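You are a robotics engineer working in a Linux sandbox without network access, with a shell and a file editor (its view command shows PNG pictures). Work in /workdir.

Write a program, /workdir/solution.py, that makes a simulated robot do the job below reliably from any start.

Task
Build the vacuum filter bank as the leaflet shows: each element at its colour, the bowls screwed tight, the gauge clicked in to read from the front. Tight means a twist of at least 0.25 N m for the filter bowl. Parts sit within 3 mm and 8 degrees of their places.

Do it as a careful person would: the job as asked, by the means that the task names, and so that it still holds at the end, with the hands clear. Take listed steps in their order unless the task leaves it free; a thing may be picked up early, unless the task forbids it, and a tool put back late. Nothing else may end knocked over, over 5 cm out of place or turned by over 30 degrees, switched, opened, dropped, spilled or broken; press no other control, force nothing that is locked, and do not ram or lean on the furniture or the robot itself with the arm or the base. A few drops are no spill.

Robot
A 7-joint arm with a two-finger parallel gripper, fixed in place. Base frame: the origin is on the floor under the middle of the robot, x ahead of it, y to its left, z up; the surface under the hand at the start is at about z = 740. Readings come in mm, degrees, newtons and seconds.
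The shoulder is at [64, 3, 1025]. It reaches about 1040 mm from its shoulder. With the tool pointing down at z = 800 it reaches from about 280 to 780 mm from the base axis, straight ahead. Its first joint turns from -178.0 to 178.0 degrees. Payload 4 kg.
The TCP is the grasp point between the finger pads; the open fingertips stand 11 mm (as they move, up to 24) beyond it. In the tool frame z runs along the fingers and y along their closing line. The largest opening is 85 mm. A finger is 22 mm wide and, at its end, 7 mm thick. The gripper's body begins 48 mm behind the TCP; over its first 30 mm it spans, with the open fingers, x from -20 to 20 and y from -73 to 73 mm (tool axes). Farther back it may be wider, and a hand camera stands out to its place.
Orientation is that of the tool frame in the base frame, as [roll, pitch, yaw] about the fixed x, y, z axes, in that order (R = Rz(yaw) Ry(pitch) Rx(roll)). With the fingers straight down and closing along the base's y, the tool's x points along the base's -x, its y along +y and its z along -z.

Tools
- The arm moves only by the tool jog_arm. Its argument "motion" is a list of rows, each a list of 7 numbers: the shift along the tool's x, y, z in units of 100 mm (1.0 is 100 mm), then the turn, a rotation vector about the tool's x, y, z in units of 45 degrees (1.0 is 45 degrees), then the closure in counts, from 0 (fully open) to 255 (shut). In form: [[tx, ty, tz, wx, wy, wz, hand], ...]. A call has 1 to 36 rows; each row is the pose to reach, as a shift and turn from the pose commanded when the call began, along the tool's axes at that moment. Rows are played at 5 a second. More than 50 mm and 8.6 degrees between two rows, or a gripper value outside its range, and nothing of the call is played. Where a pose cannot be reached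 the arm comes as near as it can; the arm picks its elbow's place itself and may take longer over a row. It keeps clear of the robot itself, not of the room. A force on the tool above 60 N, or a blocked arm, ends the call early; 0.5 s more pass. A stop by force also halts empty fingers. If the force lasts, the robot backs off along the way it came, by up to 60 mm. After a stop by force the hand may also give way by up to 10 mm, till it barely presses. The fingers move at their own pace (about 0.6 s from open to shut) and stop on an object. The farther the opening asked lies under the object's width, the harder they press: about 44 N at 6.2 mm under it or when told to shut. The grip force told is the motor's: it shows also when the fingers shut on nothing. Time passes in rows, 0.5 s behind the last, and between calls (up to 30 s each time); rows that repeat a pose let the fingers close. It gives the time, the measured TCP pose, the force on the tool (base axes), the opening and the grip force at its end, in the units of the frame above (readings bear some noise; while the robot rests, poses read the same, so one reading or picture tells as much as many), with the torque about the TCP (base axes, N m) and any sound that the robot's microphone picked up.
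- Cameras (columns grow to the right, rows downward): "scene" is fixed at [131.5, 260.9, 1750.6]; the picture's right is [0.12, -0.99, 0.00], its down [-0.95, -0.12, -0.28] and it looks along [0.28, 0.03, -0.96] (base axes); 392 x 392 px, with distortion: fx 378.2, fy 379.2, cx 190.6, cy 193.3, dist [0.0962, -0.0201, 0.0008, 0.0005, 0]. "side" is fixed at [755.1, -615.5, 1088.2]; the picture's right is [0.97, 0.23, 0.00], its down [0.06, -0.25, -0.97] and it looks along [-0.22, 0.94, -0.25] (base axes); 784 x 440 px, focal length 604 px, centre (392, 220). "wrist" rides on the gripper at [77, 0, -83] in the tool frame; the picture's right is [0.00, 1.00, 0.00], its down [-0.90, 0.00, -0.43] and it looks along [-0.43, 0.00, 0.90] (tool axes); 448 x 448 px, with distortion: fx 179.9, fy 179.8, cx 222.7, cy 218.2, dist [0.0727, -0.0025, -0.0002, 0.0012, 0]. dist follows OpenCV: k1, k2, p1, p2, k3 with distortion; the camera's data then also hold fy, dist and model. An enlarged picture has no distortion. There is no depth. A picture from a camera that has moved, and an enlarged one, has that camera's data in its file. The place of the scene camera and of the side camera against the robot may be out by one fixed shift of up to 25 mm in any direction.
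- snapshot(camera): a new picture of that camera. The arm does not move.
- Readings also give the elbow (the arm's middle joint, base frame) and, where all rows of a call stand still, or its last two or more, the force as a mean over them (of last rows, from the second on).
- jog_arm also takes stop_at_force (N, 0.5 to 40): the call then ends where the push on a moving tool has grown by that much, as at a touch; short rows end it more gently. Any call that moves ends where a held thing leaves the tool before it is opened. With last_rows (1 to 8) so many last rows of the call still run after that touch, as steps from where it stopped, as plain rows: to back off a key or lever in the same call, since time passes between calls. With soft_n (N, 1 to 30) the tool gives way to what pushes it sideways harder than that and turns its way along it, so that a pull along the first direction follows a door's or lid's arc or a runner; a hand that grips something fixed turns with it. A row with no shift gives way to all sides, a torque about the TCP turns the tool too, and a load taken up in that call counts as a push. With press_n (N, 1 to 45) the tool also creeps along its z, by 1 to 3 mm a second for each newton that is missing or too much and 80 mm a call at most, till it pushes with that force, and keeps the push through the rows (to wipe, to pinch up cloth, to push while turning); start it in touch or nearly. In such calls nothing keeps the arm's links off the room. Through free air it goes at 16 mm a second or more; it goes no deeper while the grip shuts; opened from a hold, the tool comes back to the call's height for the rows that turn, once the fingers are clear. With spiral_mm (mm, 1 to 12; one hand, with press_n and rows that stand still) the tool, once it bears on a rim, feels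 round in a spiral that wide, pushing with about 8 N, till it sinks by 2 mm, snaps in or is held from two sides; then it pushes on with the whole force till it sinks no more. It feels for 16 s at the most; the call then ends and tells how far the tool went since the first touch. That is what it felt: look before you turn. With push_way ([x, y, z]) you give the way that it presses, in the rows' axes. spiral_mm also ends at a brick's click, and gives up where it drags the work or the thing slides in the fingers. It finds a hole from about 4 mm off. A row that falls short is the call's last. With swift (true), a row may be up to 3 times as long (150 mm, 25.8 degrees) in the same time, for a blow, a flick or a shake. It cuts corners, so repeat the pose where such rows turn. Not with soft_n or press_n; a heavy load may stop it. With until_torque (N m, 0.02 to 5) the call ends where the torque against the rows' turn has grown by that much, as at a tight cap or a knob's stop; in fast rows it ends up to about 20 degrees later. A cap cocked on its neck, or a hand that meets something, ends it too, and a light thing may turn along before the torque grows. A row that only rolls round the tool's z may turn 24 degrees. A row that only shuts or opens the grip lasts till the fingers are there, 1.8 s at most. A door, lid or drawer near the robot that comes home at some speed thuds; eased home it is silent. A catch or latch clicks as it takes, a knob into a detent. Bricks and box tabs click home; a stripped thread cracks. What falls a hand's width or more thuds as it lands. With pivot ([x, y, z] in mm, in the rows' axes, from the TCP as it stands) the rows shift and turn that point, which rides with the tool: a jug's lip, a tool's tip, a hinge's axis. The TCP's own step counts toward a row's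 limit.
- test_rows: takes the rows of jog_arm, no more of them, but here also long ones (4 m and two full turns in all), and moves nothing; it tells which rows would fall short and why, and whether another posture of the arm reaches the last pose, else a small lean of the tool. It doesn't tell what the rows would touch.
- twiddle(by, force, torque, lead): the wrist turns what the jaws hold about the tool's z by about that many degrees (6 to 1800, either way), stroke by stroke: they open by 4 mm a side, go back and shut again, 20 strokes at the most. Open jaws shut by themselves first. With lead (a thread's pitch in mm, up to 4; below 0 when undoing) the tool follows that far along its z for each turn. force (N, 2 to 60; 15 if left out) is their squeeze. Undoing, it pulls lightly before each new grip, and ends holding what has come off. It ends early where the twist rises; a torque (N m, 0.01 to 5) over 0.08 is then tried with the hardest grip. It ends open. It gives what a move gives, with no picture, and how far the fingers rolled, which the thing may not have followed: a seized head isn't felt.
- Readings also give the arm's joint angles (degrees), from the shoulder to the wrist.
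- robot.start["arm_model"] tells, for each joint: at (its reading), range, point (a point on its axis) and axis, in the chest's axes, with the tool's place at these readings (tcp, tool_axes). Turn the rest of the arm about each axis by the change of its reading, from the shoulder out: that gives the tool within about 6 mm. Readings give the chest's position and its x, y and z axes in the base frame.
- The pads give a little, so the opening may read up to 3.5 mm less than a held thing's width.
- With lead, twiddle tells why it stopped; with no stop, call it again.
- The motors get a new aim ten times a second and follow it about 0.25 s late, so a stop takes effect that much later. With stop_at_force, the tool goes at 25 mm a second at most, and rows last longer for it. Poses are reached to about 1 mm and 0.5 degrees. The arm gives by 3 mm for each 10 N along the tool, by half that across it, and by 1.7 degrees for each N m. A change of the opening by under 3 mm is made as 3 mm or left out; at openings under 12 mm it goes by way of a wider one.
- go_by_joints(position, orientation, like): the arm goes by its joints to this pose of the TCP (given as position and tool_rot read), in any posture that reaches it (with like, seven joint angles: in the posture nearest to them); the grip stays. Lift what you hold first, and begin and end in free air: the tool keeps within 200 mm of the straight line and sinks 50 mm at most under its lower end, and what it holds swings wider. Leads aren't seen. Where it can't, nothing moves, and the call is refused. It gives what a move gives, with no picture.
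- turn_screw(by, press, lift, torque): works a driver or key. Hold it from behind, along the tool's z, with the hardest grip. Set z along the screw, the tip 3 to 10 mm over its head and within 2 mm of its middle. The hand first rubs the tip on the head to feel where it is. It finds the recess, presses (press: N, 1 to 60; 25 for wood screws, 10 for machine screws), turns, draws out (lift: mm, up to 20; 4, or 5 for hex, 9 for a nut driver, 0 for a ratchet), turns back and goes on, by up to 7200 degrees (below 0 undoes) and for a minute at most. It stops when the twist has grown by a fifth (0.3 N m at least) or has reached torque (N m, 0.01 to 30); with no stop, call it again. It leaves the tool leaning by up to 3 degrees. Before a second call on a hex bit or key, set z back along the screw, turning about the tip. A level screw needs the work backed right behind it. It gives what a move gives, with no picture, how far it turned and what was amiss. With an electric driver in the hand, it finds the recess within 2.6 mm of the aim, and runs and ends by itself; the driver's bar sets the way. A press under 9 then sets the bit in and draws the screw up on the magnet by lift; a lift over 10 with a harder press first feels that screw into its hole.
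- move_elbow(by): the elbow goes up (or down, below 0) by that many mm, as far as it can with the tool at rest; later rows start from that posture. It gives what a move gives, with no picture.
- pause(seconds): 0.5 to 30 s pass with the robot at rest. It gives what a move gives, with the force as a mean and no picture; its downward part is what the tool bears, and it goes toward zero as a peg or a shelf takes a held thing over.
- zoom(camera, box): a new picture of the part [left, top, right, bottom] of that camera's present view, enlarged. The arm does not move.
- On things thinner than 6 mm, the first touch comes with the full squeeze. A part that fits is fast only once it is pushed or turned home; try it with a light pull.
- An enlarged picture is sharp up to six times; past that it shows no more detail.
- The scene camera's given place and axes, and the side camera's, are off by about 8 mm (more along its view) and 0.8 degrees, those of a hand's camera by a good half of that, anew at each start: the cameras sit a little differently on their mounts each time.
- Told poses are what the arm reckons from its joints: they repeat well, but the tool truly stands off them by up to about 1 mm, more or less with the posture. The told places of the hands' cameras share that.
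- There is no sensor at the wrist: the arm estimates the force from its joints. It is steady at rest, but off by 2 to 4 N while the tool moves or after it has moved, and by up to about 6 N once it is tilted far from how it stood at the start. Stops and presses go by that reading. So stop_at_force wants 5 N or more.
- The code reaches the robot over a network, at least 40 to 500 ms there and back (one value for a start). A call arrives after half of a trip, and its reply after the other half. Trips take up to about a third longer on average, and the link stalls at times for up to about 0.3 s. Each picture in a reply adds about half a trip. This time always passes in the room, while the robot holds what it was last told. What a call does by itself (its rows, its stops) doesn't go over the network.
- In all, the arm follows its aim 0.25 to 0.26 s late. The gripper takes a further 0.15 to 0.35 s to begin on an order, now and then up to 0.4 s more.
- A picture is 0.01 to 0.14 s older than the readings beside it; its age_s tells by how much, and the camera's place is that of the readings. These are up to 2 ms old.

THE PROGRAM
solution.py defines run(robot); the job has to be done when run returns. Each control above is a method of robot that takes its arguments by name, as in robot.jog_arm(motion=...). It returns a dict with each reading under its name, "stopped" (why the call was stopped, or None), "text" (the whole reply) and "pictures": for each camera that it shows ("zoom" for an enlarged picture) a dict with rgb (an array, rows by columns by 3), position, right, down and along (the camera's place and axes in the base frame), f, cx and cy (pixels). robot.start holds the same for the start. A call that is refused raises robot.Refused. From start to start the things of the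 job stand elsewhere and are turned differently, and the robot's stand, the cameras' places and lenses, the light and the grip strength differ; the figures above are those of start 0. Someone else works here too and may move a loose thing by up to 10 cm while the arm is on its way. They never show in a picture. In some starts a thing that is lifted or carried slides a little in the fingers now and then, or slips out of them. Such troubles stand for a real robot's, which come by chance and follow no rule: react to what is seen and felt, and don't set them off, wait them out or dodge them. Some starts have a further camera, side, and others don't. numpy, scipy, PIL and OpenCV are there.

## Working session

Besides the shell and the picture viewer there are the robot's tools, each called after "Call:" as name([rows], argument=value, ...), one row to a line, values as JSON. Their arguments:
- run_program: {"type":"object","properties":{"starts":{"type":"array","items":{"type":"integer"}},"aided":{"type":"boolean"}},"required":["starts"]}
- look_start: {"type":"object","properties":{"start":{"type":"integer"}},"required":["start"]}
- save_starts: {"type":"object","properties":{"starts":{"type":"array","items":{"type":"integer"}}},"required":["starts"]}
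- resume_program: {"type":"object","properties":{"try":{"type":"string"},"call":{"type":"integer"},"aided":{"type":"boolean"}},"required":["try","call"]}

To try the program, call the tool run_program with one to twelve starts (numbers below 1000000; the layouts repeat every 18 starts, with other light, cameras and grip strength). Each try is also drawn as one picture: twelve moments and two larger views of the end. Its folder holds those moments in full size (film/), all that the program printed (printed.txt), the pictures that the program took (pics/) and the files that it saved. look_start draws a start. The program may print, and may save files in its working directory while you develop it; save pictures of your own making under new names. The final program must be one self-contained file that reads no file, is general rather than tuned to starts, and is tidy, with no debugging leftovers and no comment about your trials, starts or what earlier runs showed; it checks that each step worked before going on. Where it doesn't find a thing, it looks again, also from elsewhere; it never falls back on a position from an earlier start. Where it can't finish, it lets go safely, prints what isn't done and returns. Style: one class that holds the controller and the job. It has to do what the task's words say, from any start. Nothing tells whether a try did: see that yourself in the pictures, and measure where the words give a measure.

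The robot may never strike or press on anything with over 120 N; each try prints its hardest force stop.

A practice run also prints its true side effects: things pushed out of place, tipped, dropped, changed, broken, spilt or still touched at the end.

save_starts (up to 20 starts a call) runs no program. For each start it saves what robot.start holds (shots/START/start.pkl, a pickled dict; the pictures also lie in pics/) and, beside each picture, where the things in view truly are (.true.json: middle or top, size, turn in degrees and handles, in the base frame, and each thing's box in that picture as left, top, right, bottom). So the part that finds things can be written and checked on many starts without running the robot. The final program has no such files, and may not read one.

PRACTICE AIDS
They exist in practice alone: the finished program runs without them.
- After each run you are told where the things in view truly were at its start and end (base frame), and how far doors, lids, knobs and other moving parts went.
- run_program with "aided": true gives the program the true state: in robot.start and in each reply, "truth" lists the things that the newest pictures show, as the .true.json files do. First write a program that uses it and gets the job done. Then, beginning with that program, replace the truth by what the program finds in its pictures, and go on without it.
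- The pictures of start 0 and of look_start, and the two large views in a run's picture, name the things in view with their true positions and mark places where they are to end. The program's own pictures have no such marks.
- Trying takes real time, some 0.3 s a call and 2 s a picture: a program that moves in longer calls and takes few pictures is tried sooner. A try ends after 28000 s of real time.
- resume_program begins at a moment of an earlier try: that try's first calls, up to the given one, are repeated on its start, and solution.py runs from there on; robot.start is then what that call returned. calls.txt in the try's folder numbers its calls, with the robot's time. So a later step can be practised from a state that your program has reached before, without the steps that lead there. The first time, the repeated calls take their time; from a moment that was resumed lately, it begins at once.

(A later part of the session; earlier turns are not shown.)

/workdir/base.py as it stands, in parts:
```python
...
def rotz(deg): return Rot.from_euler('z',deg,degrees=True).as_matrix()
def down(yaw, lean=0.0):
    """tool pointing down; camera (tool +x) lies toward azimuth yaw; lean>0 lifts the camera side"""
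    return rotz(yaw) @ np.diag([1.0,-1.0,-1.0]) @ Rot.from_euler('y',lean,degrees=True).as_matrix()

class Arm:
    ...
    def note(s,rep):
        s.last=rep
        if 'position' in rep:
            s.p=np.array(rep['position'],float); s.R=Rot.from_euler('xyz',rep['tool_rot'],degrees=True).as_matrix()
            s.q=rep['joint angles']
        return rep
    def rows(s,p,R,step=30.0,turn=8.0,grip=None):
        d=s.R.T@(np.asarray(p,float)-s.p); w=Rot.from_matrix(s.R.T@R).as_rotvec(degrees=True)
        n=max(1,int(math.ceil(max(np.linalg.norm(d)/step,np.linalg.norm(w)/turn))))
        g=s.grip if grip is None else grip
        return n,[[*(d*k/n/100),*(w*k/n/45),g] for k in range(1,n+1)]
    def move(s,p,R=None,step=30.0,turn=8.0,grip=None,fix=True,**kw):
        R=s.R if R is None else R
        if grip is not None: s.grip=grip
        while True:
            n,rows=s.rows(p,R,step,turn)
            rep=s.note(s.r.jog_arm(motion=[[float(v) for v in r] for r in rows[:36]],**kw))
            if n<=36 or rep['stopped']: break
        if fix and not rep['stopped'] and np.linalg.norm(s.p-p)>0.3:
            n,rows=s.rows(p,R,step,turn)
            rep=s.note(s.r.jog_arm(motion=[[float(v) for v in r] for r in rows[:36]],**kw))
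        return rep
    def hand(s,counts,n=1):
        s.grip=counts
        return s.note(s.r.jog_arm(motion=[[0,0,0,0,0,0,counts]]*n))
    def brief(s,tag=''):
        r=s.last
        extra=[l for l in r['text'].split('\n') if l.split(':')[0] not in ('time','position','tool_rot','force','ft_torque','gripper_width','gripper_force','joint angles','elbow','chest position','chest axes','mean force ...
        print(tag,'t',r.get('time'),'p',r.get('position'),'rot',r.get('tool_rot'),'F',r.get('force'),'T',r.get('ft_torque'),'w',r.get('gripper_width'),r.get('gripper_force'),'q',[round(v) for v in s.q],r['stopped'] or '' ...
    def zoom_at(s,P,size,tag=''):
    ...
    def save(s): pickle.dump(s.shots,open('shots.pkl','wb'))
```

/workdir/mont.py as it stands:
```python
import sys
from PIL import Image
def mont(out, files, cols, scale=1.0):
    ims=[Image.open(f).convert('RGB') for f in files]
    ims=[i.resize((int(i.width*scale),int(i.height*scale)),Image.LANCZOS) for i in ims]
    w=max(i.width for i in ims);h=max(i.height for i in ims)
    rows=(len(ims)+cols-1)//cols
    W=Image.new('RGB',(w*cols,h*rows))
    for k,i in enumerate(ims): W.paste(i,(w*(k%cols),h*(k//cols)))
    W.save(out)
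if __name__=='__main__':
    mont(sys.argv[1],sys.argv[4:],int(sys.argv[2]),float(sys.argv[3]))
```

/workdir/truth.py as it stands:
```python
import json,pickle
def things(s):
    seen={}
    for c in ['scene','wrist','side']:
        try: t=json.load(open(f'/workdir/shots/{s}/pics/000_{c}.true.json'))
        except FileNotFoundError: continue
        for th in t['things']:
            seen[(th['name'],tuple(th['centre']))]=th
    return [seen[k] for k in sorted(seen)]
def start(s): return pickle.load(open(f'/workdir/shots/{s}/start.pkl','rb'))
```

View /workdir/v/a.png

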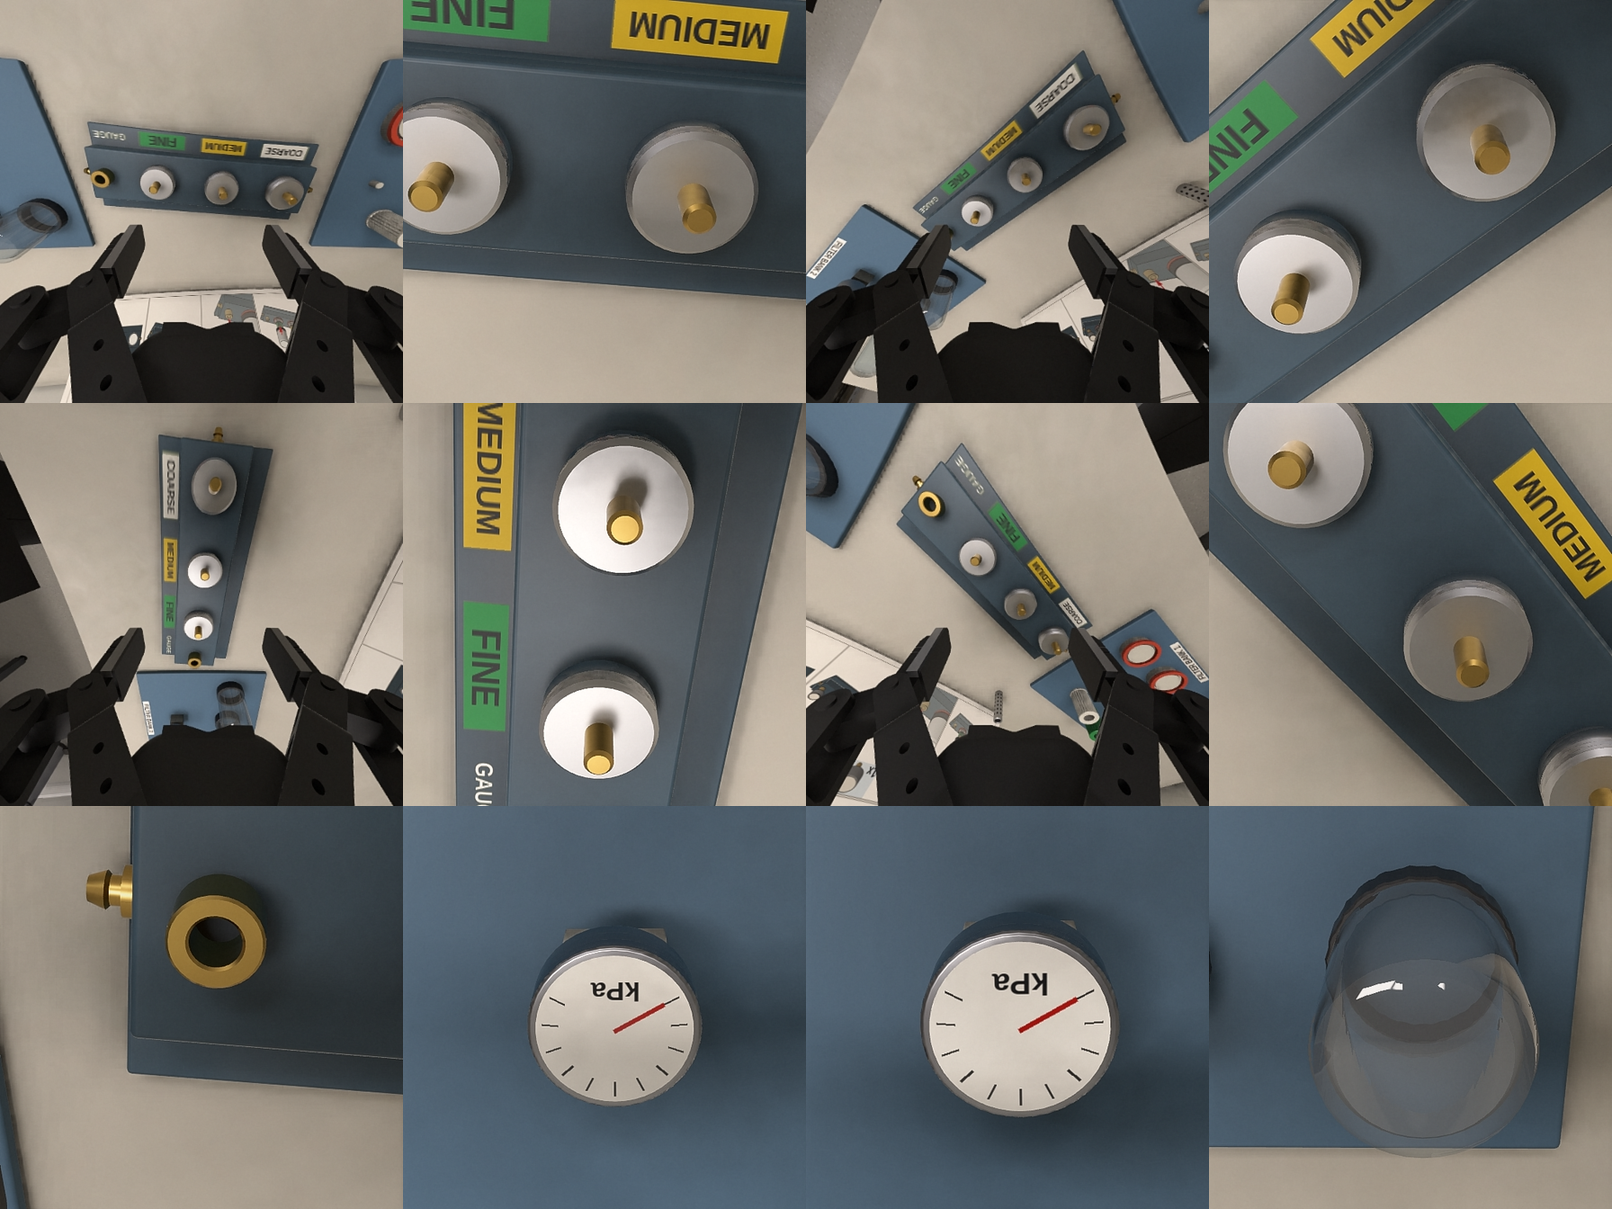

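View /workdir/v/b.png

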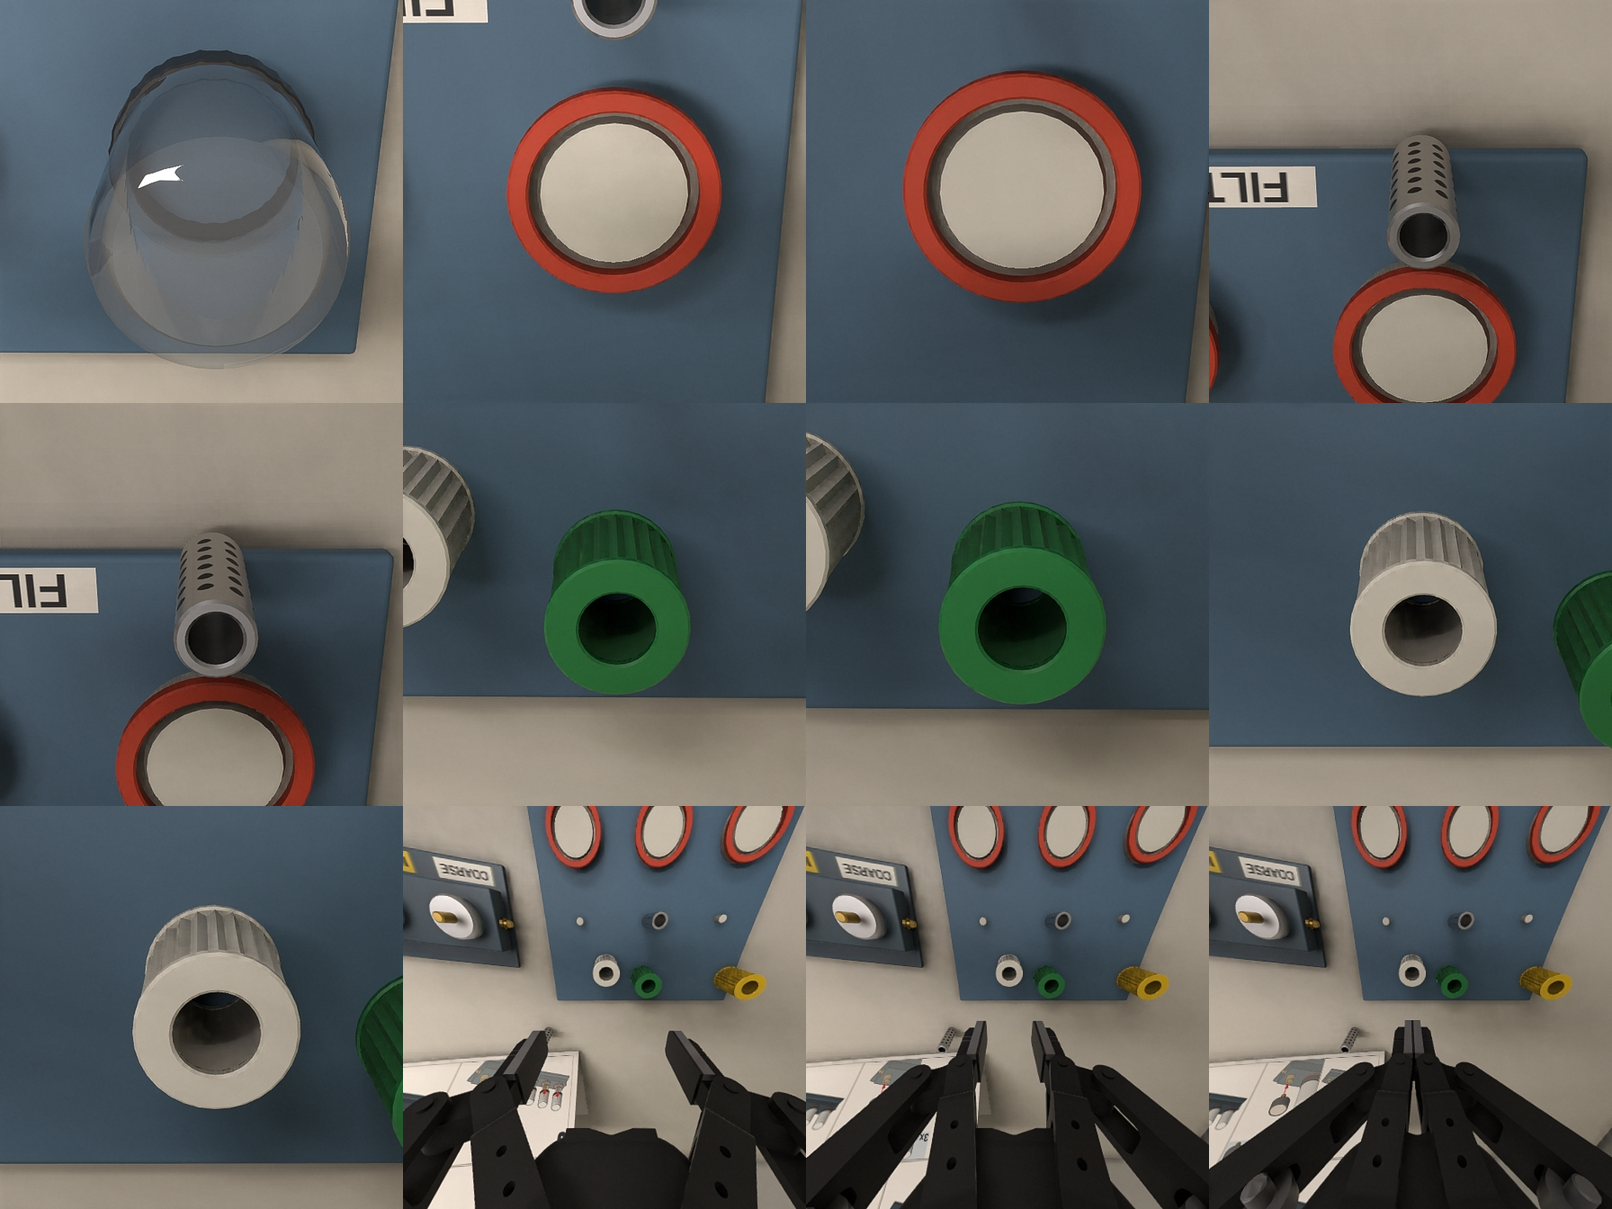

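```bash
cd /workdir; cat > meas.py <<'E'
import pickle, numpy as np, cv2
from scipy.optimize import least_squares
from scipy.spatial.transform import Rotation as Rot
from scipy.ndimage import map_coordinates
def axes(pic):
    A=np.array([pic['right'],pic['down'],pic['along']],float); u,_,vt=np.linalg.svd(A); return u@vt
def proj(pic,P,c=None,A=None):
    c=np.array(pic['position'],float) if c is None else c; A=axes(pic) if A is None else A
    v=(np.asarray(P,float)-c)@A.T; x=v[...,0]/v[...,2]; y=v[...,1]/v[...,2]
    if 'dist' in pic:
        k1,k2,p1,p2,_=pic['dist']; r=x*x+y*y; k=1+k1*r+k2*r*r
        x,y=x*k+2*p1*x*y+p2*(r+2*x*x),y*k+p1*(r+2*y*y)+2*p2*x*y
    return np.stack([pic['cx']+pic['f']*x,pic['cy']+pic.get('fy',pic['f'])*y],-1)
def ray(pic,u,v):
    x=(u-pic['cx'])/pic['f']; y=(v-pic['cy'])/pic.get('fy',pic['f'])
    if 'dist' in pic:
        x0,y0=x,y
        for _ in range(8):
            r=x*x+y*y; k=1+pic['dist'][0]*r+pic['dist'][1]*r*r; x,y=x0/k,y0/k
    d=np.array([x,y,1])@axes(pic); return d/np.linalg.norm(d)
def onz(pic,u,v,z):
    d=ray(pic,u,v); c=np.array(pic['position']); return c+d*(z-c[2])/d[2]
E
python3 -c "
from meas import *
S=pickle.load(open('runs/004_start10/shots.pkl','rb'))
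for i in (0,1,3):
    print({k:v for k,v in S[i]['pic'].items() if k!='rgb'},S[i]['p'],S[i].get('box'))
for s in S[:9]:
    p=s['pic']; print(np.round(s['R'].T@(p['position']-s['p']),2), np.round(axes(p)@s['R'],4).ravel())
p=S[0]['pic']
for u,v in [(112,199),(174,203),(246,208),(317,214)]: print(onz(p,u,v,783))
"
cat > exp1.py <<'E'
def run(robot):
    a=Arm(robot)
    cam=robot.start['pictures']['side']
    def side(P,size):
        v=np.array(P)-cam['position']; z=v@cam['along']; u=392+604.4*(v@cam['right'])/z; w=220+604.4*(v@cam['down'])/z
        h=size/2/z*604
        rep=robot.zoom(camera='side',box=[int(max(0,u-h*1.78)),int(max(0,w-h)),int(min(784,u+h*1.78)),int(min(440,w+h))]); a.shots.append(dict(pic=rep['pictures']['zoom'],P=P))
    for t in robot.start['truth']:
        if t['name'] in('vacuum gauge','filter manifold') or t['tilt']>5: side(t['centre'],90)
    a.save()
E
cat base.py exp1.py > solution.py
```

```text
{'position': array([370.5, -91.4, 962.5]), 'right': array([ 1.8e-03,  1.0e+00, -2.0e-04]), 'down': array([ 0.9015, -0.0015,  0.4326]), 'along': array([ 4.326e-01, -9.000e-04, -9.016e-01]), 'f': 179.9, 'cx': 222.7, 'cy': 218.2, 'fy': 179.8, 'dist': array([ 0.0727, -0.0025, -0.0002,  0.0012,  0.    ]), 'model': 'radial', 'age_s': 0.099} [447.4 -91.4 880. ] None
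{'position': array([370.4, -91.5, 962.5]), 'right': array([ 1.7e-03,  1.0e+00, -1.0e-04]), 'down': array([ 0.9015, -0.0015,  0.4327]), 'along': array([ 4.327e-01, -8.000e-04, -9.016e-01]), 'f': 705.8, 'cx': 228.8, 'cy': 245.7, 'age_s': 0.105} [447.4 -91.4 880. ] [164, 155, 279, 270]
{'position': array([392.9, -37.4, 962.2]), 'right': array([ 0.7072,  0.707 , -0.003 ]), 'down': array([ 0.6399, -0.6381,  0.4283]), 'along': array([ 0.3009, -0.3048, -0.9036]), 'f': 711.8, 'cx': 226.9, 'cy': 240.1, 'age_s': 0.12} [447.1 -91.8 879.3] [165, 157, 279, 271]
[ 76.76   0.14 -82.63] [-1.800e-03  1.000e+00  1.900e-03 -9.023e-01 -8.000e-04 -4.310e-01
 -4.310e-01 -2.500e-03  9.023e-01]
[ 7.686e+01  4.000e-02 -8.263e+01] [-1.700e-03  1.000e+00  1.800e-03 -9.023e-01 -7.000e-04 -4.311e-01
 -4.311e-01 -2.400e-03  9.023e-01]
[ 7.701e+01  6.000e-02 -8.263e+01] [-0.0019  1.      0.0012 -0.9021 -0.0012 -0.4314 -0.4314 -0.0019  0.9021]
[ 77.08   0.13 -82.63] [-0.0018  1.      0.0013 -0.9021 -0.0011 -0.4314 -0.4314 -0.0019  0.9021]
[ 76.5    0.11 -82.9 ] [-1.700e-03  1.000e+00 -4.000e-04 -9.023e-01 -1.700e-03 -4.312e-01
 -4.312e-01 -4.000e-04  9.023e-01]
[ 76.4    0.11 -83.  ] [-1.800e-03  1.000e+00 -5.000e-04 -9.022e-01 -1.800e-03 -4.313e-01
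 -4.313e-01 -3.000e-04  9.022e-01]
[ 76.87  -0.21 -82.87] [-9.000e-04  1.000e+00  7.000e-04 -9.030e-01 -5.000e-04 -4.297e-01
 -4.297e-01 -1.000e-03  9.030e-01]
[ 76.87  -0.21 -82.77] [-1.000e-03  1.000e+00  5.000e-04 -9.029e-01 -7.000e-04 -4.299e-01
 -4.299e-01 -9.000e-04  9.029e-01]
[ 77.46  -1.06 -82.64] [-1.500e-03  1.000e+00  1.200e-03 -9.029e-01 -9.000e-04 -4.299e-01
 -4.299e-01 -1.800e-03  9.029e-01]
[ 434.55823612 -205.22680642  783.        ]
[ 438.70158102 -143.065881    783.        ]
[444.49527792 -66.49675398 783.        ]
[451.79555723   9.70533843 783.        ]
```

Call:
run_program(starts=[2,4,5,7], aided=true)

```text
start 2: the program ran to its end; ended at 1 s after 3 calls; force stops 0; side effects: none; picture: runs/005_start2/film.png
truly, at the start (base frame, mm): filter manifold middle [373.0, 312.0, 770.0], turned -51.0 degrees; seal ring middle [54.0, 556.0, 760.0], turned 135.0 degrees; core tube middle [37.0, 503.0, 773.0], turned 36.0 degrees; white filter element middle [257.0, 548.0, 769.0], turned 78.0 degrees; seal ring middle [115.0, 496.0, 760.0], turned 135.0 degrees; core tube middle [146.0, 561.0, 773.0], turned -121.0 degrees; yellow filter element middle [134.0, 678.0, 769.0], turned 144.0 degrees; seal ring middle [175.0, 436.0, 760.0], turned 135.0 degrees; core tube middle [248.0, 298.0, 765.0], turned 51.0 degrees; green filter element middle [218.0, 600.0, 769.0], turned 135.0 degrees; filter bowl middle [590.0, 211.0, 782.0], turned 132.0 degrees; filter bowl middle [641.0, 140.0, 773.0], turned -85.0 degrees; filter bowl middle [703.0, 84.0, 782.0], turned 132.0 degrees; vacuum gauge middle [582.0, 103.0, 762.0], turned -4.0 degrees; parts board middle [161.0, 543.0, 750.0], turned -45.0 degrees
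truly, at the end (base frame, mm): filter manifold middle [373.0, 312.0, 770.0], turned -51.0 degrees; seal ring middle [54.0, 556.0, 760.0], turned 135.0 degrees; core tube middle [37.0, 503.0, 773.0], turned 36.0 degrees; white filter element middle [257.0, 548.0, 769.0], turned 78.0 degrees; seal ring middle [115.0, 496.0, 760.0], turned 135.0 degrees; core tube middle [146.0, 561.0, 773.0], turned -121.0 degrees; yellow filter element middle [134.0, 678.0, 769.0], turned 144.0 degrees; seal ring middle [175.0, 436.0, 760.0], turned 135.0 degrees; core tube middle [248.0, 298.0, 765.0], turned 51.0 degrees; green filter element middle [218.0, 600.0, 769.0], turned 135.0 degrees; filter bowl middle [590.0, 211.0, 782.0], turned 132.0 degrees; filter bowl middle [641.0, 140.0, 773.0], turned -85.0 degrees; filter bowl middle [703.0, 84.0, 782.0], turned 132.0 degrees; vacuum gauge middle [582.0, 103.0, 762.0], turned -4.0 degrees; parts board middle [161.0, 543.0, 750.0], turned -45.0 degrees

start 4: the program ran to its end; ended at 1 s after 5 calls; force stops 0; side effects: none; picture: runs/005_start4/film.png
truly, at the start (base frame, mm): filter manifold middle [423.0, 355.0, 770.0], turned -41.0 degrees; seal ring middle [90.0, 592.0, 760.0], turned 135.0 degrees; core tube middle [258.0, 727.0, 747.0], turned 135.0 degrees; white filter element middle [346.0, 546.0, 769.0], turned -121.0 degrees; seal ring middle [150.0, 532.0, 760.0], turned 135.0 degrees; core tube middle [201.0, 622.0, 773.0], turned -126.0 degrees; yellow filter element middle [150.0, 737.0, 765.0], turned 112.0 degrees; seal ring middle [210.0, 472.0, 760.0], turned 135.0 degrees; core tube middle [391.0, 607.0, 765.0], turned -41.0 degrees; green filter element middle [274.0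, 610.0, 769.0], turned -38.0 degrees; filter bowl middle [606.0, 234.0, 773.0], turned -124.0 degrees; filter bowl middle [678.0, 174.0, 782.0], turned 145.0 degrees; filter bowl middle [747.0, 125.0, 782.0], turned 145.0 degrees; vacuum gauge middle [622.0, 123.0, 765.0], turned -79.0 degrees; parts board middle [197.0, 578.0, 750.0], turned -45.0 degrees
truly, at the end (base frame, mm): filter manifold middle [423.0, 355.0, 770.0], turned -41.0 degrees; seal ring middle [90.0, 592.0, 760.0], turned 135.0 degrees; core tube middle [258.0, 727.0, 747.0], turned 135.0 degrees; white filter element middle [346.0, 546.0, 769.0], turned -121.0 degrees; seal ring middle [150.0, 532.0, 760.0], turned 135.0 degrees; core tube middle [201.0, 622.0, 773.0], turned -126.0 degrees; yellow filter element middle [150.0, 737.0, 765.0], turned 112.0 degrees; seal ring middle [210.0, 472.0, 760.0], turned 135.0 degrees; core tube middle [391.0, 607.0, 765.0], turned -41.0 degrees; green filter element middle [274.0, 610.0, 769.0], turned -38.0 degrees; filter bowl middle [606.0, 234.0, 773.0], turned -124.0 degrees; filter bowl middle [678.0, 174.0, 782.0], turned 145.0 degrees; filter bowl middle [747.0, 125.0, 782.0], turned 145.0 degrees; vacuum gauge middle [622.0, 123.0, 765.0], turned -79.0 degrees; parts board middle [197.0, 578.0, 750.0], turned -45.0 degrees

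start 5: the program ran to its end; ended at 1 s after 3 calls; force stops 0; side effects: none; picture: runs/005_start5/film.png
truly, at the start (base frame, mm): filter manifold middle [415.0, 341.0, 770.0], turned -50.0 degrees; seal ring middle [90.0, 592.0, 760.0], turned 135.0 degrees; core tube middle [6.0, 534.0, 765.0], turned -105.0 degrees; white filter element middle [302.0, 576.0, 769.0], turned 56.0 degrees; seal ring middle [150.0, 532.0, 760.0], turned 135.0 degrees; core tube middle [214.0, 590.0, 773.0], turned 102.0 degrees; yellow filter element middle [223.0, 816.0, 761.0], turned -172.0 degrees; seal ring middle [210.0, 472.0, 760.0], turned 135.0 degrees; core tube middle [187.0, 381.0, 765.0], turned 45.0 degrees; green filter element middle [253.0, 635.0, 769.0], turned 135.0 degrees; filter bowl middle [643.0, 239.0, 773.0], turned 154.0 degrees; filter bowl middle [689.0, 166.0, 782.0], turned 137.0 degrees; filter bowl middle [752.0, 109.0, 782.0], turned 137.0 degrees; vacuum gauge middle [587.0, 123.0, 768.0], turned 50.0 degrees; parts board middle [652.0, 126.0, 751.0], turned -43.0 degrees
truly, at the end (base frame, mm): filter manifold middle [415.0, 341.0, 770.0], turned -50.0 degrees; seal ring middle [90.0, 592.0, 760.0], turned 135.0 degrees; core tube middle [6.0, 534.0, 765.0], turned -105.0 degrees; white filter element middle [302.0, 576.0, 769.0], turned 56.0 degrees; seal ring middle [150.0, 532.0, 760.0], turned 135.0 degrees; core tube middle [214.0, 590.0, 773.0], turned 102.0 degrees; yellow filter element middle [223.0, 816.0, 761.0], turned -172.0 degrees; seal ring middle [210.0, 472.0, 760.0], turned 135.0 degrees; core tube middle [187.0, 381.0, 765.0], turned 45.0 degrees; green filter element middle [253.0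, 635.0, 769.0], turned 135.0 degrees; filter bowl middle [643.0, 239.0, 773.0], turned 154.0 degrees; filter bowl middle [689.0, 166.0, 782.0], turned 137.0 degrees; filter bowl middle [752.0, 109.0, 782.0], turned 137.0 degrees; vacuum gauge middle [587.0, 123.0, 768.0], turned 50.0 degrees; parts board middle [652.0, 126.0, 751.0], turned -43.0 degrees

start 7: the program ran to its end; ended at 1 s after 3 calls; force stops 0; side effects: none; picture: runs/005_start7/film.png
truly, at the start (base frame, mm): filter manifold middle [501.0, 298.0, 770.0], turned -48.0 degrees; seal ring middle [161.0, 521.0, 760.0], turned 135.0 degrees; core tube middle [158.0, 623.0, 747.0], turned -127.0 degrees; white filter element middle [384.0, 504.0, 769.0], turned 135.0 degrees; seal ring middle [221.0, 461.0, 760.0], turned 135.0 degrees; core tube middle [257.0, 544.0, 773.0], turned -113.0 degrees; yellow filter element middle [295.0, 617.0, 769.0], turned -83.0 degrees; seal ring middle [281.0, 401.0, 760.0], turned 135.0 degrees; core tube middle [179.0, 393.0, 765.0], turned 65.0 degrees; green filter element middle [324.0, 564.0, 769.0], turned 135.0 degrees; filter bowl middle [679.0, 173.0, 782.0], turned 138.0 degrees; filter bowl middle [742.0, 115.0, 782.0], turned 138.0 degrees; filter bowl middle [805.0, 58.0, 782.0], turned 138.0 degrees; vacuum gauge middle [708.0, 65.0, 768.0], turned -42.0 degrees; parts board middle [267.0, 508.0, 750.0], turned -45.0 degrees
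truly, at the end (base frame, mm): filter manifold middle [501.0, 298.0, 770.0], turned -48.0 degrees; seal ring middle [161.0, 521.0, 760.0], turned 135.0 degrees; core tube middle [158.0, 623.0, 747.0], turned -127.0 degrees; white filter element middle [384.0, 504.0, 769.0], turned 135.0 degrees; seal ring middle [221.0, 461.0, 760.0], turned 135.0 degrees; core tube middle [257.0, 544.0, 773.0], turned -113.0 degrees; yellow filter element middle [295.0, 617.0, 769.0], turned -83.0 degrees; seal ring middle [281.0, 401.0, 760.0], turned 135.0 degrees; core tube middle [179.0, 393.0, 765.0], turned 65.0 degrees; green filter element middle [324.0, 564.0, 769.0], turned 135.0 degrees; filter bowl middle [679.0, 173.0, 782.0], turned 138.0 degrees; filter bowl middle [742.0, 115.0, 782.0], turned 138.0 degrees; filter bowl middle [805.0, 58.0, 782.0], turned 138.0 degrees; vacuum gauge middle [708.0, 65.0, 768.0], turned -42.0 degrees; parts board middle [267.0, 508.0, 750.0], turned -45.0 degrees
```

```bash
cd /workdir; ls runs/005*/pics/*zoom.png; python3 mont.py v/a.png 3 0.68 runs/005_start2/pics/00[1-3]_zoom.png runs/005_start4/pics/00[2-5]_zoom.png runs/005_start5/pics/003_zoom.png runs/005_start7/pics/00[1-3]_zoom.png runs/005_start5/pics/001_zoom.png
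```

```text
runs/005_start2/pics/001_zoom.png
runs/005_start2/pics/002_zoom.png
runs/005_start2/pics/003_zoom.png
runs/005_start4/pics/001_zoom.png
runs/005_start4/pics/002_zoom.png
runs/005_start4/pics/003_zoom.png
runs/005_start4/pics/004_zoom.png
runs/005_start4/pics/005_zoom.png
runs/005_start5/pics/001_zoom.png
runs/005_start5/pics/002_zoom.png
runs/005_start5/pics/003_zoom.png
runs/005_start7/pics/001_zoom.png
runs/005_start7/pics/002_zoom.png
runs/005_start7/pics/003_zoom.png
```

View /workdir/v/a.png

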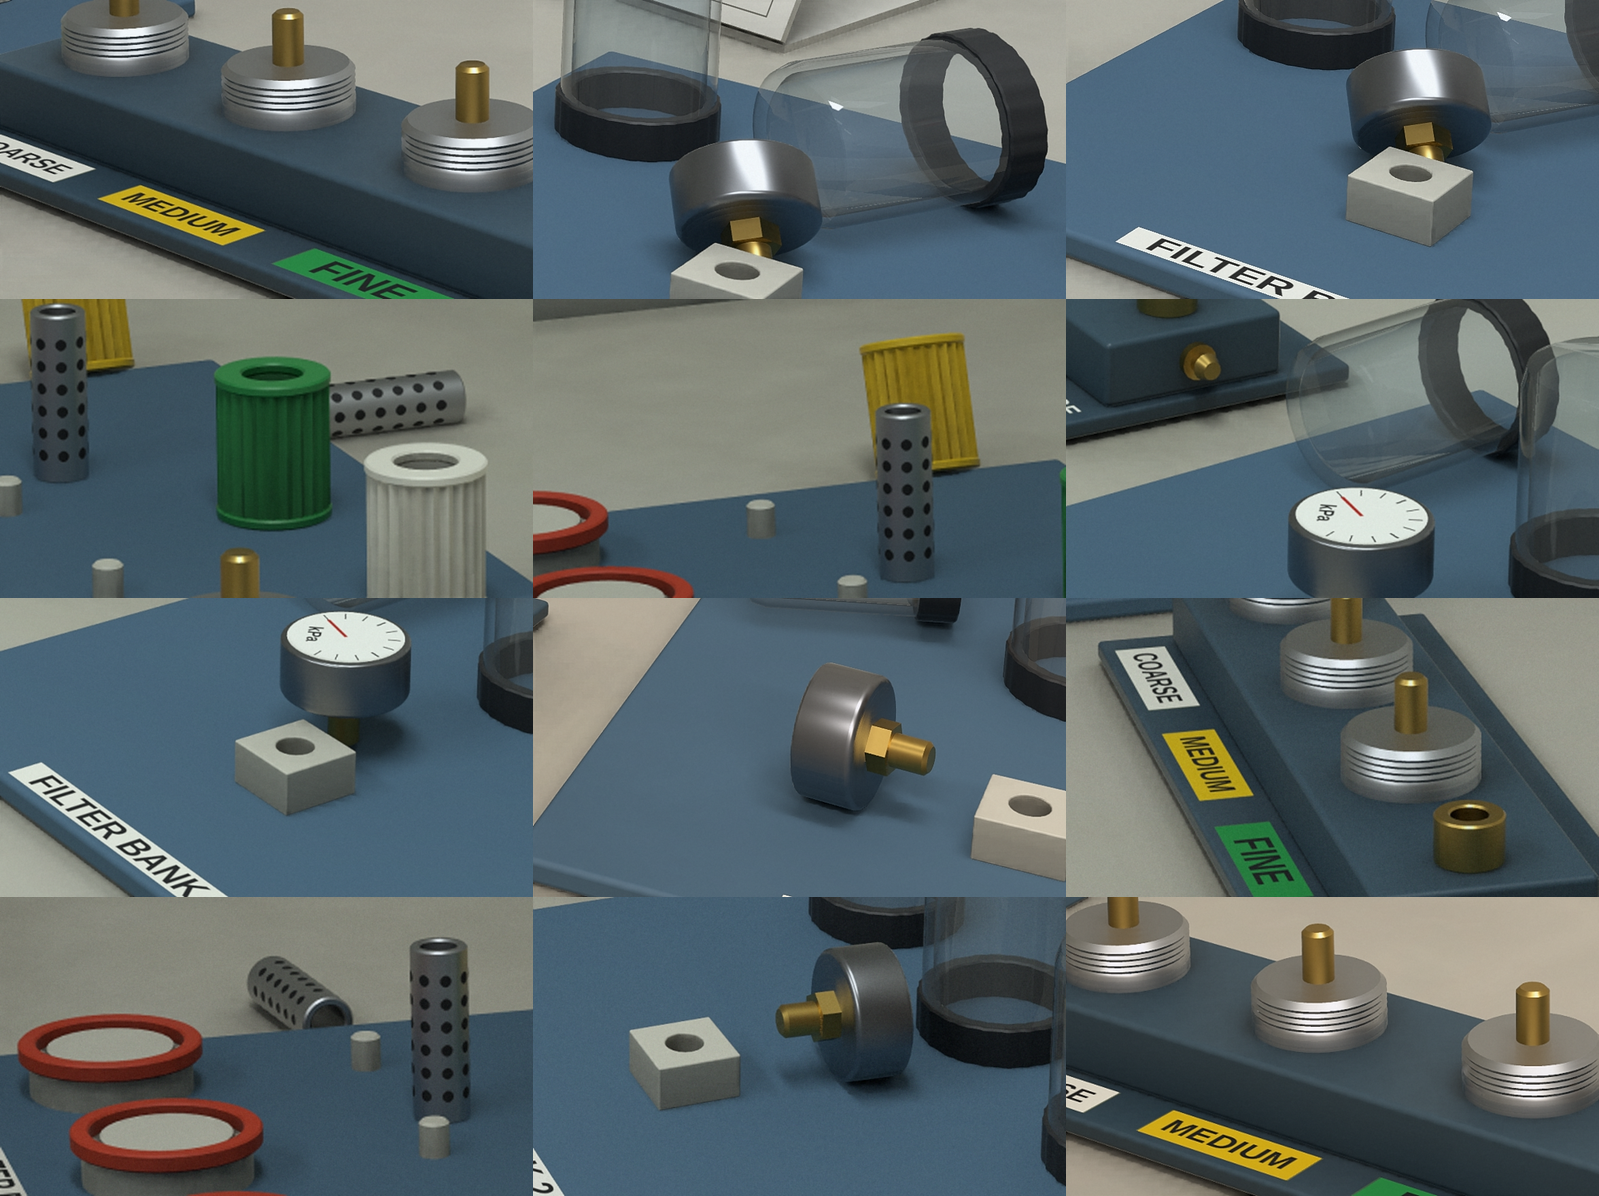

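```bash
cd /workdir; python3 - <<'E'
import re
s=open('base.py').read()
s=s.replace("""            rep=s.note(s.r.jog_arm(motion=[[float(v) for v in r] for r in rows[:36]],**kw))
        return rep""","""            rep=s.note(s.r.jog_arm(motion=[[float(v) for v in r] for r in (rows+rows[-1:]*2)[:36]],**kw))
        elif fix and not rep['stopped']: rep=s.hand(s.grip,2)
        return rep""")
open('base.py','w').write(s)
E
cat > exp1.py <<'E'
def run(robot):
    a=Arm(robot)
    things=robot.start['truth']
    def find(n): return [np.array(t['centre']) for t in things if t['name']==n]
    M=find('filter manifold')[0]; my=[t['yaw'] for t in things if t['name']=='filter manifold'][0]
    ex=rotz(my)[:,0]
    a.note(robot.go_by_joints(position=[M[0],M[1],950],orientation=[180,0,180],like=[180,-20,0,100,0,80,90])); a.brief('j')
    def look(P,yaw,lean,dist,size,tag):
        R=down(yaw,lean); d=R@np.array([-0.2,0,0.98]); c=np.array(P)-d*dist
        a.move(c-R@np.array([77,0,-83.]),R); a.zoom_at(P,size,tag)
        if a.last['stopped'] or 'reach' in a.last['text']: a.brief(tag)
    Mc=np.array([M[0],M[1],770])
    for yaw in (180,120,60,240):
        look(Mc,yaw,0,260,300,'man')
    for k in (-100,-25,50,112):
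        look(Mc+ex*k,180,0,180,130,'man')
    for k in (-60,80):
        look(Mc+ex*k,180,-35,210,150,'man')
        look(Mc+ex*k,180,40,210,150,'man')
    for n in ('vacuum gauge','filter bowl','seal ring','core tube','green filter element'):
        P=min(find(n),key=lambda p:np.linalg.norm(p[:2]-[520,0]) if n!='core tube' else np.linalg.norm(p[:2]-[450,220]))
        for yaw,lean in ((180,0),(180,-40),(130,-40),(180,35)):
            look(P,yaw,lean,230,100,n)
    a.save()
E
cat base.py exp1.py > solution.py
```

```text
(no output)
```

Call:
run_program(starts=[11], aided=true)

```text
start 11: the program ran to its end; ended at 130 s after 97 calls; force stops 0; side effects: none; picture: runs/006_start11/film.png
truly, at the start (base frame, mm): filter manifold middle [479.0, -3.0, 770.0], turned -89.0 degrees; seal ring middle [382.0, 405.0, 760.0], turned 90.0 degrees; core tube middle [290.0, 297.0, 765.0], turned -68.0 degrees; white filter element middle [533.0, 265.0, 769.0], turned -103.0 degrees; seal ring middle [382.0, 320.0, 760.0], turned 90.0 degrees; core tube middle [483.0, 351.0, 773.0], turned -33.0 degrees; yellow filter element middle [536.0, 374.0, 769.0], turned -161.0 degrees; seal ring middle [382.0, 235.0, 760.0], turned 90.0 degrees; core tube middle [483.0, 259.0, 773.0], turned -172.0 degrees; green filter element middle [528.0, 320.0, 769.0], turned 90.0 degrees; filter bowl middle [494.0, -214.0, 782.0], turned 91.0 degrees; filter bowl middle [495.0, -299.0, 782.0], turned 91.0 degrees; filter bowl middle [496.0, -384.0, 782.0], turned 91.0 degrees; vacuum gauge middle [390.0, -301.0, 768.0], turned -89.0 degrees; parts board middle [448.0, 320.0, 750.0], turned -90.0 degrees; leaflet middle [770.0, 37.0, 873.0], turned -93.0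 degrees
truly, at the end (base frame, mm): filter manifold middle [479.0, -3.0, 770.0], turned -89.0 degrees; seal ring middle [382.0, 405.0, 760.0], turned 90.0 degrees; core tube middle [290.0, 297.0, 765.0], turned -68.0 degrees; white filter element middle [533.0, 265.0, 769.0], turned -103.0 degrees; seal ring middle [382.0, 320.0, 760.0], turned 90.0 degrees; core tube middle [483.0, 351.0, 773.0], turned -33.0 degrees; yellow filter element middle [536.0, 374.0, 769.0], turned -161.0 degrees; seal ring middle [382.0, 235.0, 760.0], turned 90.0 degrees; core tube middle [483.0, 259.0, 773.0], turned -172.0 degrees; green filter element middle [528.0, 320.0, 769.0], turned 90.0 degrees; filter bowl middle [494.0, -214.0, 782.0], turned 91.0 degrees; filter bowl middle [495.0, -299.0, 782.0], turned 91.0 degrees; filter bowl middle [496.0, -384.0, 782.0], turned 91.0 degrees; vacuum gauge middle [390.0, -301.0, 768.0], turned -89.0 degrees; parts board middle [448.0, 320.0, 750.0], turned -90.0 degrees; leaflet middle [770.0, 37.0, 873.0], turned -93.0 degrees
 1 at its end (1 is at the shoulder); short by 12.0 mm and 5.0 degrees)']
seal ring t 101.9 p [353.1, 234.5, 894.8] rot [179.8, 24.3, 180.0] F [-1.0, 0.6, -0.3] T [-0.11, -0.08, -0.08] w 85.0 0.0 q [175, -44, 93, 132, 77, 72, 55]  ['out of reach, approached as far as the arm can: row 1 (row 1: joint 1 at its end (1 is at the shoulder); short by 8.0 mm and 7.0 degrees)']
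core tube t 112.7 p [438.1, 258.5, 905.5] rot [179.6, 30.7, 179.5] F [-1.0, 1.1, 1.8] T [-0.09, 0.06, -0.19] w 85.0 0.0 q [175, -52, 94, 124, 88, 80, 60]  ['out of reach, approached as far as the arm can: row 1 (row 1: joint 1 at its end (1 is at the shoulder); short by 11.0 mm and 5.0 degrees)']
core tube t 115.0 p [438.2, 258.5, 905.6] rot [179.6, 30.7, 179.6] F [-0.8, 1.2, 1.9] T [-0.1, 0.09, -0.2] w 85.0 0.2 q [176, -52, 94, 123, 87, 80, 60]  ['out of reach, approached as far as the arm can: row 1 (row 1: joint 1 at its end (1 is at the shoulder); short by 8.0 mm and 7.0 degrees)']
core tube t 118.8 p [540.9, 257.0, 883.7] rot [179.9, -12.9, 179.2] F [-0.9, 1.9, 0.5] T [-0.28, -0.26, 0.19] w 85.0 0.1 q [176, -74, 90, 65, 64, 102, 116]  ['out of reach, approached as far as the arm can: row 1 (row 1: joint 1 at its end (1 is at the shoulder); short by 16.0 mm and 7.0 degrees)']
green filter element t 121.2 p [541.6, 258.7, 884.3] rot [179.7, -12.4, 179.3] F [-0.8, 1.4, 0.6] T [-0.22, -0.31, 0.05] w 85.0 0.1 q [176, -74, 91, 65, 63, 101, 116]  ['out of reach, approached as far as the arm can: row 1 (row 1: joint 1 at its end (1 is at the shoulder); short by 22.0 mm and 4.0 degrees)']
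green filter element t 124.4 p [494.7, 293.6, 893.1] rot [179.4, 19.2, 179.5] F [-1.2, 0.8, 0.7] T [0.12, -0.26, -0.05] w 85.0 0.1 q [175, -61, 94, 104, 82, 82, 81]  ['out of reach, approached as far as the arm can: row 1 (row 1: joint 1 at its end (1 is at the shoulder); short by 14.0 mm and 7.0 degrees)']
green filter element t 126.7 p [494.7, 293.6, 893.0] rot [179.4, 19.2, 179.4] F [-1.5, 0.7, 0.6] T [0.13, -0.3, -0.05] w 85.0 0.1 q [175, -61, 94, 104, 82, 82, 81]  ['out of reach, approached as far as the arm can: row 1 (row 1: joint 1 at its end (1 is at the shoulder); short by 11.0 mm and 8.0 degrees)']
green filter element t 129.3 p [522.4, 297.3, 888.8] rot [179.1, 8.5, 179.4] F [-1.1, 2.5, 0.8] T [-0.27, -0.17, 0.0] w 85.0 0.1 q [175, -68, 91, 89, 76, 88, 95]  ['out of reach, approached as far as the arm can: row 1 (row 1: joint 1 at its end (1 is at the shoulder); short by 17.0 mm and 7.0 degrees)']
```

```bash
cd /workdir; cut -c1-170 runs/006_start11/printed.txt | head -8; python3 -c "
from truth import *
import numpy as np
for s in range(0,36,2): d=start(s); print(s,d['position'],d['joint angles'],d['elbow'])
from scipy.spatial.transform import Rotation as Rot
for s in (0,1):
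  m=start(s)['arm_model']
  P=np.array(m['point']+[m['tcp']]);A=np.array(m['axis']);T=np.array(m['tool_axes'])
  for i in range(7):
    R=Rot.from_rotvec(-np.radians(m['at'][i])*A[i]).as_matrix()
    P[i+1:]=(P[i+1:]-P[i])@R.T+P[i]; A[i+1:]=A[i+1:]@R.T; T=T@R.T
  print(np.round(P,1).tolist(),np.round(A,3).tolist(),np.round(T,3).tolist())
"
```

```text
j t 6.4 p [479.2, -2.9, 949.4] rot [179.9, -0.1, 179.8] F [0.3, 0.7, 0.2] T [-0.05, 0.06, 0.07] w 85.0 0.1 q [132, -63, 78, 101, 60, 95, 122]  
man t 41.2 p [441.7, 46.4, 890.0] rot [179.8, 32.6, -179.8] F [-1.5, 0.8, 1.0] T [0.1, -0.05, 0.09] w 85.0 0.1 q [135, -64, 74, 145, 95, 85, 75]  ['out of reach, approach
man t 46.1 p [579.5, 55.8, 842.8] rot [-179.9, -37.6, 179.8] F [-0.3, 1.1, -0.1] T [-0.09, -0.04, 0.32] w 85.0 0.0 q [175, -75, 144, 30, 27, 117, 166]  ['out of reach, ap
man t 56.2 p [578.7, -83.5, 844.0] rot [179.9, -36.1, 179.8] F [-0.7, 1.4, 1.0] T [-0.21, -0.02, 0.03] w 85.0 0.1 q [162, -75, 135, 32, 40, 117, 175]  ['out of reach, app
vacuum gauge t 68.7 p [333.0, -279.8, 896.9] rot [179.9, 39.9, 157.9] F [-1.6, 1.0, 1.0] T [-0.04, 0.01, -0.04] w 85.0 0.1 q [71, -91, 55, 145, 96, 89, 123]  ['out of rea
vacuum gauge t 72.9 p [481.9, -297.9, 869.2] rot [-178.7, -28.4, 177.5] F [-0.4, 1.0, 0.9] T [-0.12, -0.12, -0.01] w 85.0 0.2 q [127, -74, 102, 57, 69, 117, 175]  ['out o
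filter bowl t 90.2 p [582.6, -207.9, 884.1] rot [-176.0, -26.4, 172.9] F [-1.6, 2.2, 0.0] T [-0.31, -0.14, 0.27] w 85.0 0.0 q [148, -73, 114, 35, 62, 117, 175]  ['out of 
seal ring t 99.5 p [353.2, 234.6, 894.7] rot [179.7, 24.2, 180.0] F [-1.0, 0.7, -0.3] T [-0.12, -0.07, -0.09] w 85.0 0.1 q [175, -44, 93, 132, 77, 72, 55]  ['out of reach
0 [459.9, -17.1, 1054.6] [124.4, -44.0, 80.8, 91.7, 43.5, 95.0, 137.8] [231.0, -230.9, 1331.7]
2 [57.0, 456.0, 990.7] [88.5, 22.8, -2.5, 88.2, 1.0, 69.0, 88.9] [69.9, 163.1, 1413.1]
4 [26.0, 458.6, 1016.4] [93.3, 22.2, -1.2, 84.1, 0.5, 73.8, 85.4] [56.0, 158.9, 1413.9]
6 [383.0, 200.5, 1077.7] [6.3, 11.9, -31.7, 89.2, 6.4, 80.7, 141.4] [143.9, 2.9, 1437.1]
8 [469.2, 48.8, 1054.2] [-33.1, 24.2, -59.2, 86.7, 20.8, 81.0, 152.9] [195.0, -98.1, 1410.8]
10 [448.3, 104.2, 1047.0] [-33.9, 42.2, -92.6, 89.5, 42.3, 92.0, 122.2] [284.0, -164.8, 1340.9]
12 [44.0, 473.2, 998.3] [91.7, 24.6, 0.0, 83.8, 0.0, 71.6, 88.2] [60.0, 175.8, 1406.9]
14 [540.8, 46.3, 1005.9] [-24.9, 35.3, -53.6, 79.5, 28.2, 79.3, 151.2] [272.9, -108.0, 1371.0]
16 [303.1, -321.1, 1075.4] [-52.4, 12.7, 0.8, 86.6, -0.2, 80.8, -126.7] [112.1, -75.9, 1435.0]
18 [479.8, 254.7, 1037.5] [18.4, 27.3, -21.1, 74.3, 9.6, 80.2, 141.0] [243.0, 55.1, 1400.2]
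20 [418.4, 192.1, 1093.0] [4.6, 15.3, -31.5, 82.4, 8.0, 84.4, 144.0] [168.0, 2.0, 1431.0]
22 [171.3, 474.9, 1017.0] [79.5, 25.6, 4.4, 78.6, -1.9, 75.7, 105.0] [99.0, 178.0, 1403.9]
24 [498.3, 173.2, 1026.5] [-3.2, 28.4, -40.1, 79.6, 18.2, 78.4, 143.0] [256.0, -18.1, 1397.0]
26 [277.2, 367.2, 1045.7] [58.5, 16.7, -0.9, 86.7, 0.3, 76.6, 120.6] [128.1, 99.9, 1427.9]
28 [436.0, -323.9, 1056.8] [-31.1, 26.1, 16.5, 71.3, -7.2, 83.6, -133.2] [217.1, -100.9, 1401.9]
30 [58.3, 371.6, 1079.1] [89.8, 8.4, -0.3, 91.2, 0.0, 80.4, 89.9] [66.0, 62.0, 1441.0]
32 [245.1, 388.7, 1042.8] [63.0, 17.4, -1.9, 86.2, 0.7, 76.5, 115.1] [122.1, 110.0, 1425.9]
34 [429.5, -277.4, 1015.3] [-24.2, 22.7, 19.2, 84.5, -7.6, 74.1, -136.0] [208.0, -72.1, 1412.1]
[[60.0, 0.0, -128.4], [60.0, -5.3, -0.0], [60.0, -11.7, 210.4], [60.0, -5.4, 420.8], [60.0, 1.0, 629.2], [60.0, 1.1, 735.2], [60.0, 1.4, 902.7], [60.0, 1.4, 1044.7]] [[0.0, 0.0, 1.0], [0.0, 1.0, 0.0], [0.0, 0.0, -1.0], [0.0, 1.0, 0.0], [0.0, 0.0, -1.0], [0.0, 1.0, 0.0], [0.0, 0.0, -1.0]] [[-1.0, 0.0, -0.0], [-0.0, -1.0, -0.0], [-0.0, -0.0, 1.0]]
[[60.0, 0.0, -128.4], [60.0, -5.4, -0.0], [60.0, -11.8, 210.4], [60.0, -5.4, 420.8], [60.1, 1.0, 629.2], [60.1, 1.1, 735.1], [60.1, 1.3, 902.5], [60.1, 1.4, 1044.6]] [[0.0, 0.0, 1.0], [0.0, 1.0, 0.0], [-0.0, -0.0, -1.0], [0.0, 1.0, -0.0], [-0.0, 0.0, -1.0], [0.0, 1.0, 0.0], [-0.0, 0.0, -1.0]] [[-1.0, 0.0, 0.0], [-0.0, -1.0, -0.0], [0.0, -0.0, 1.0]]
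```

```bash
cd /workdir
P=runs/006_start11/pics; python3 mont.py v/a.png 8 0.45 $(ls $P/*zoom.png)
```

```text
(no output)
```

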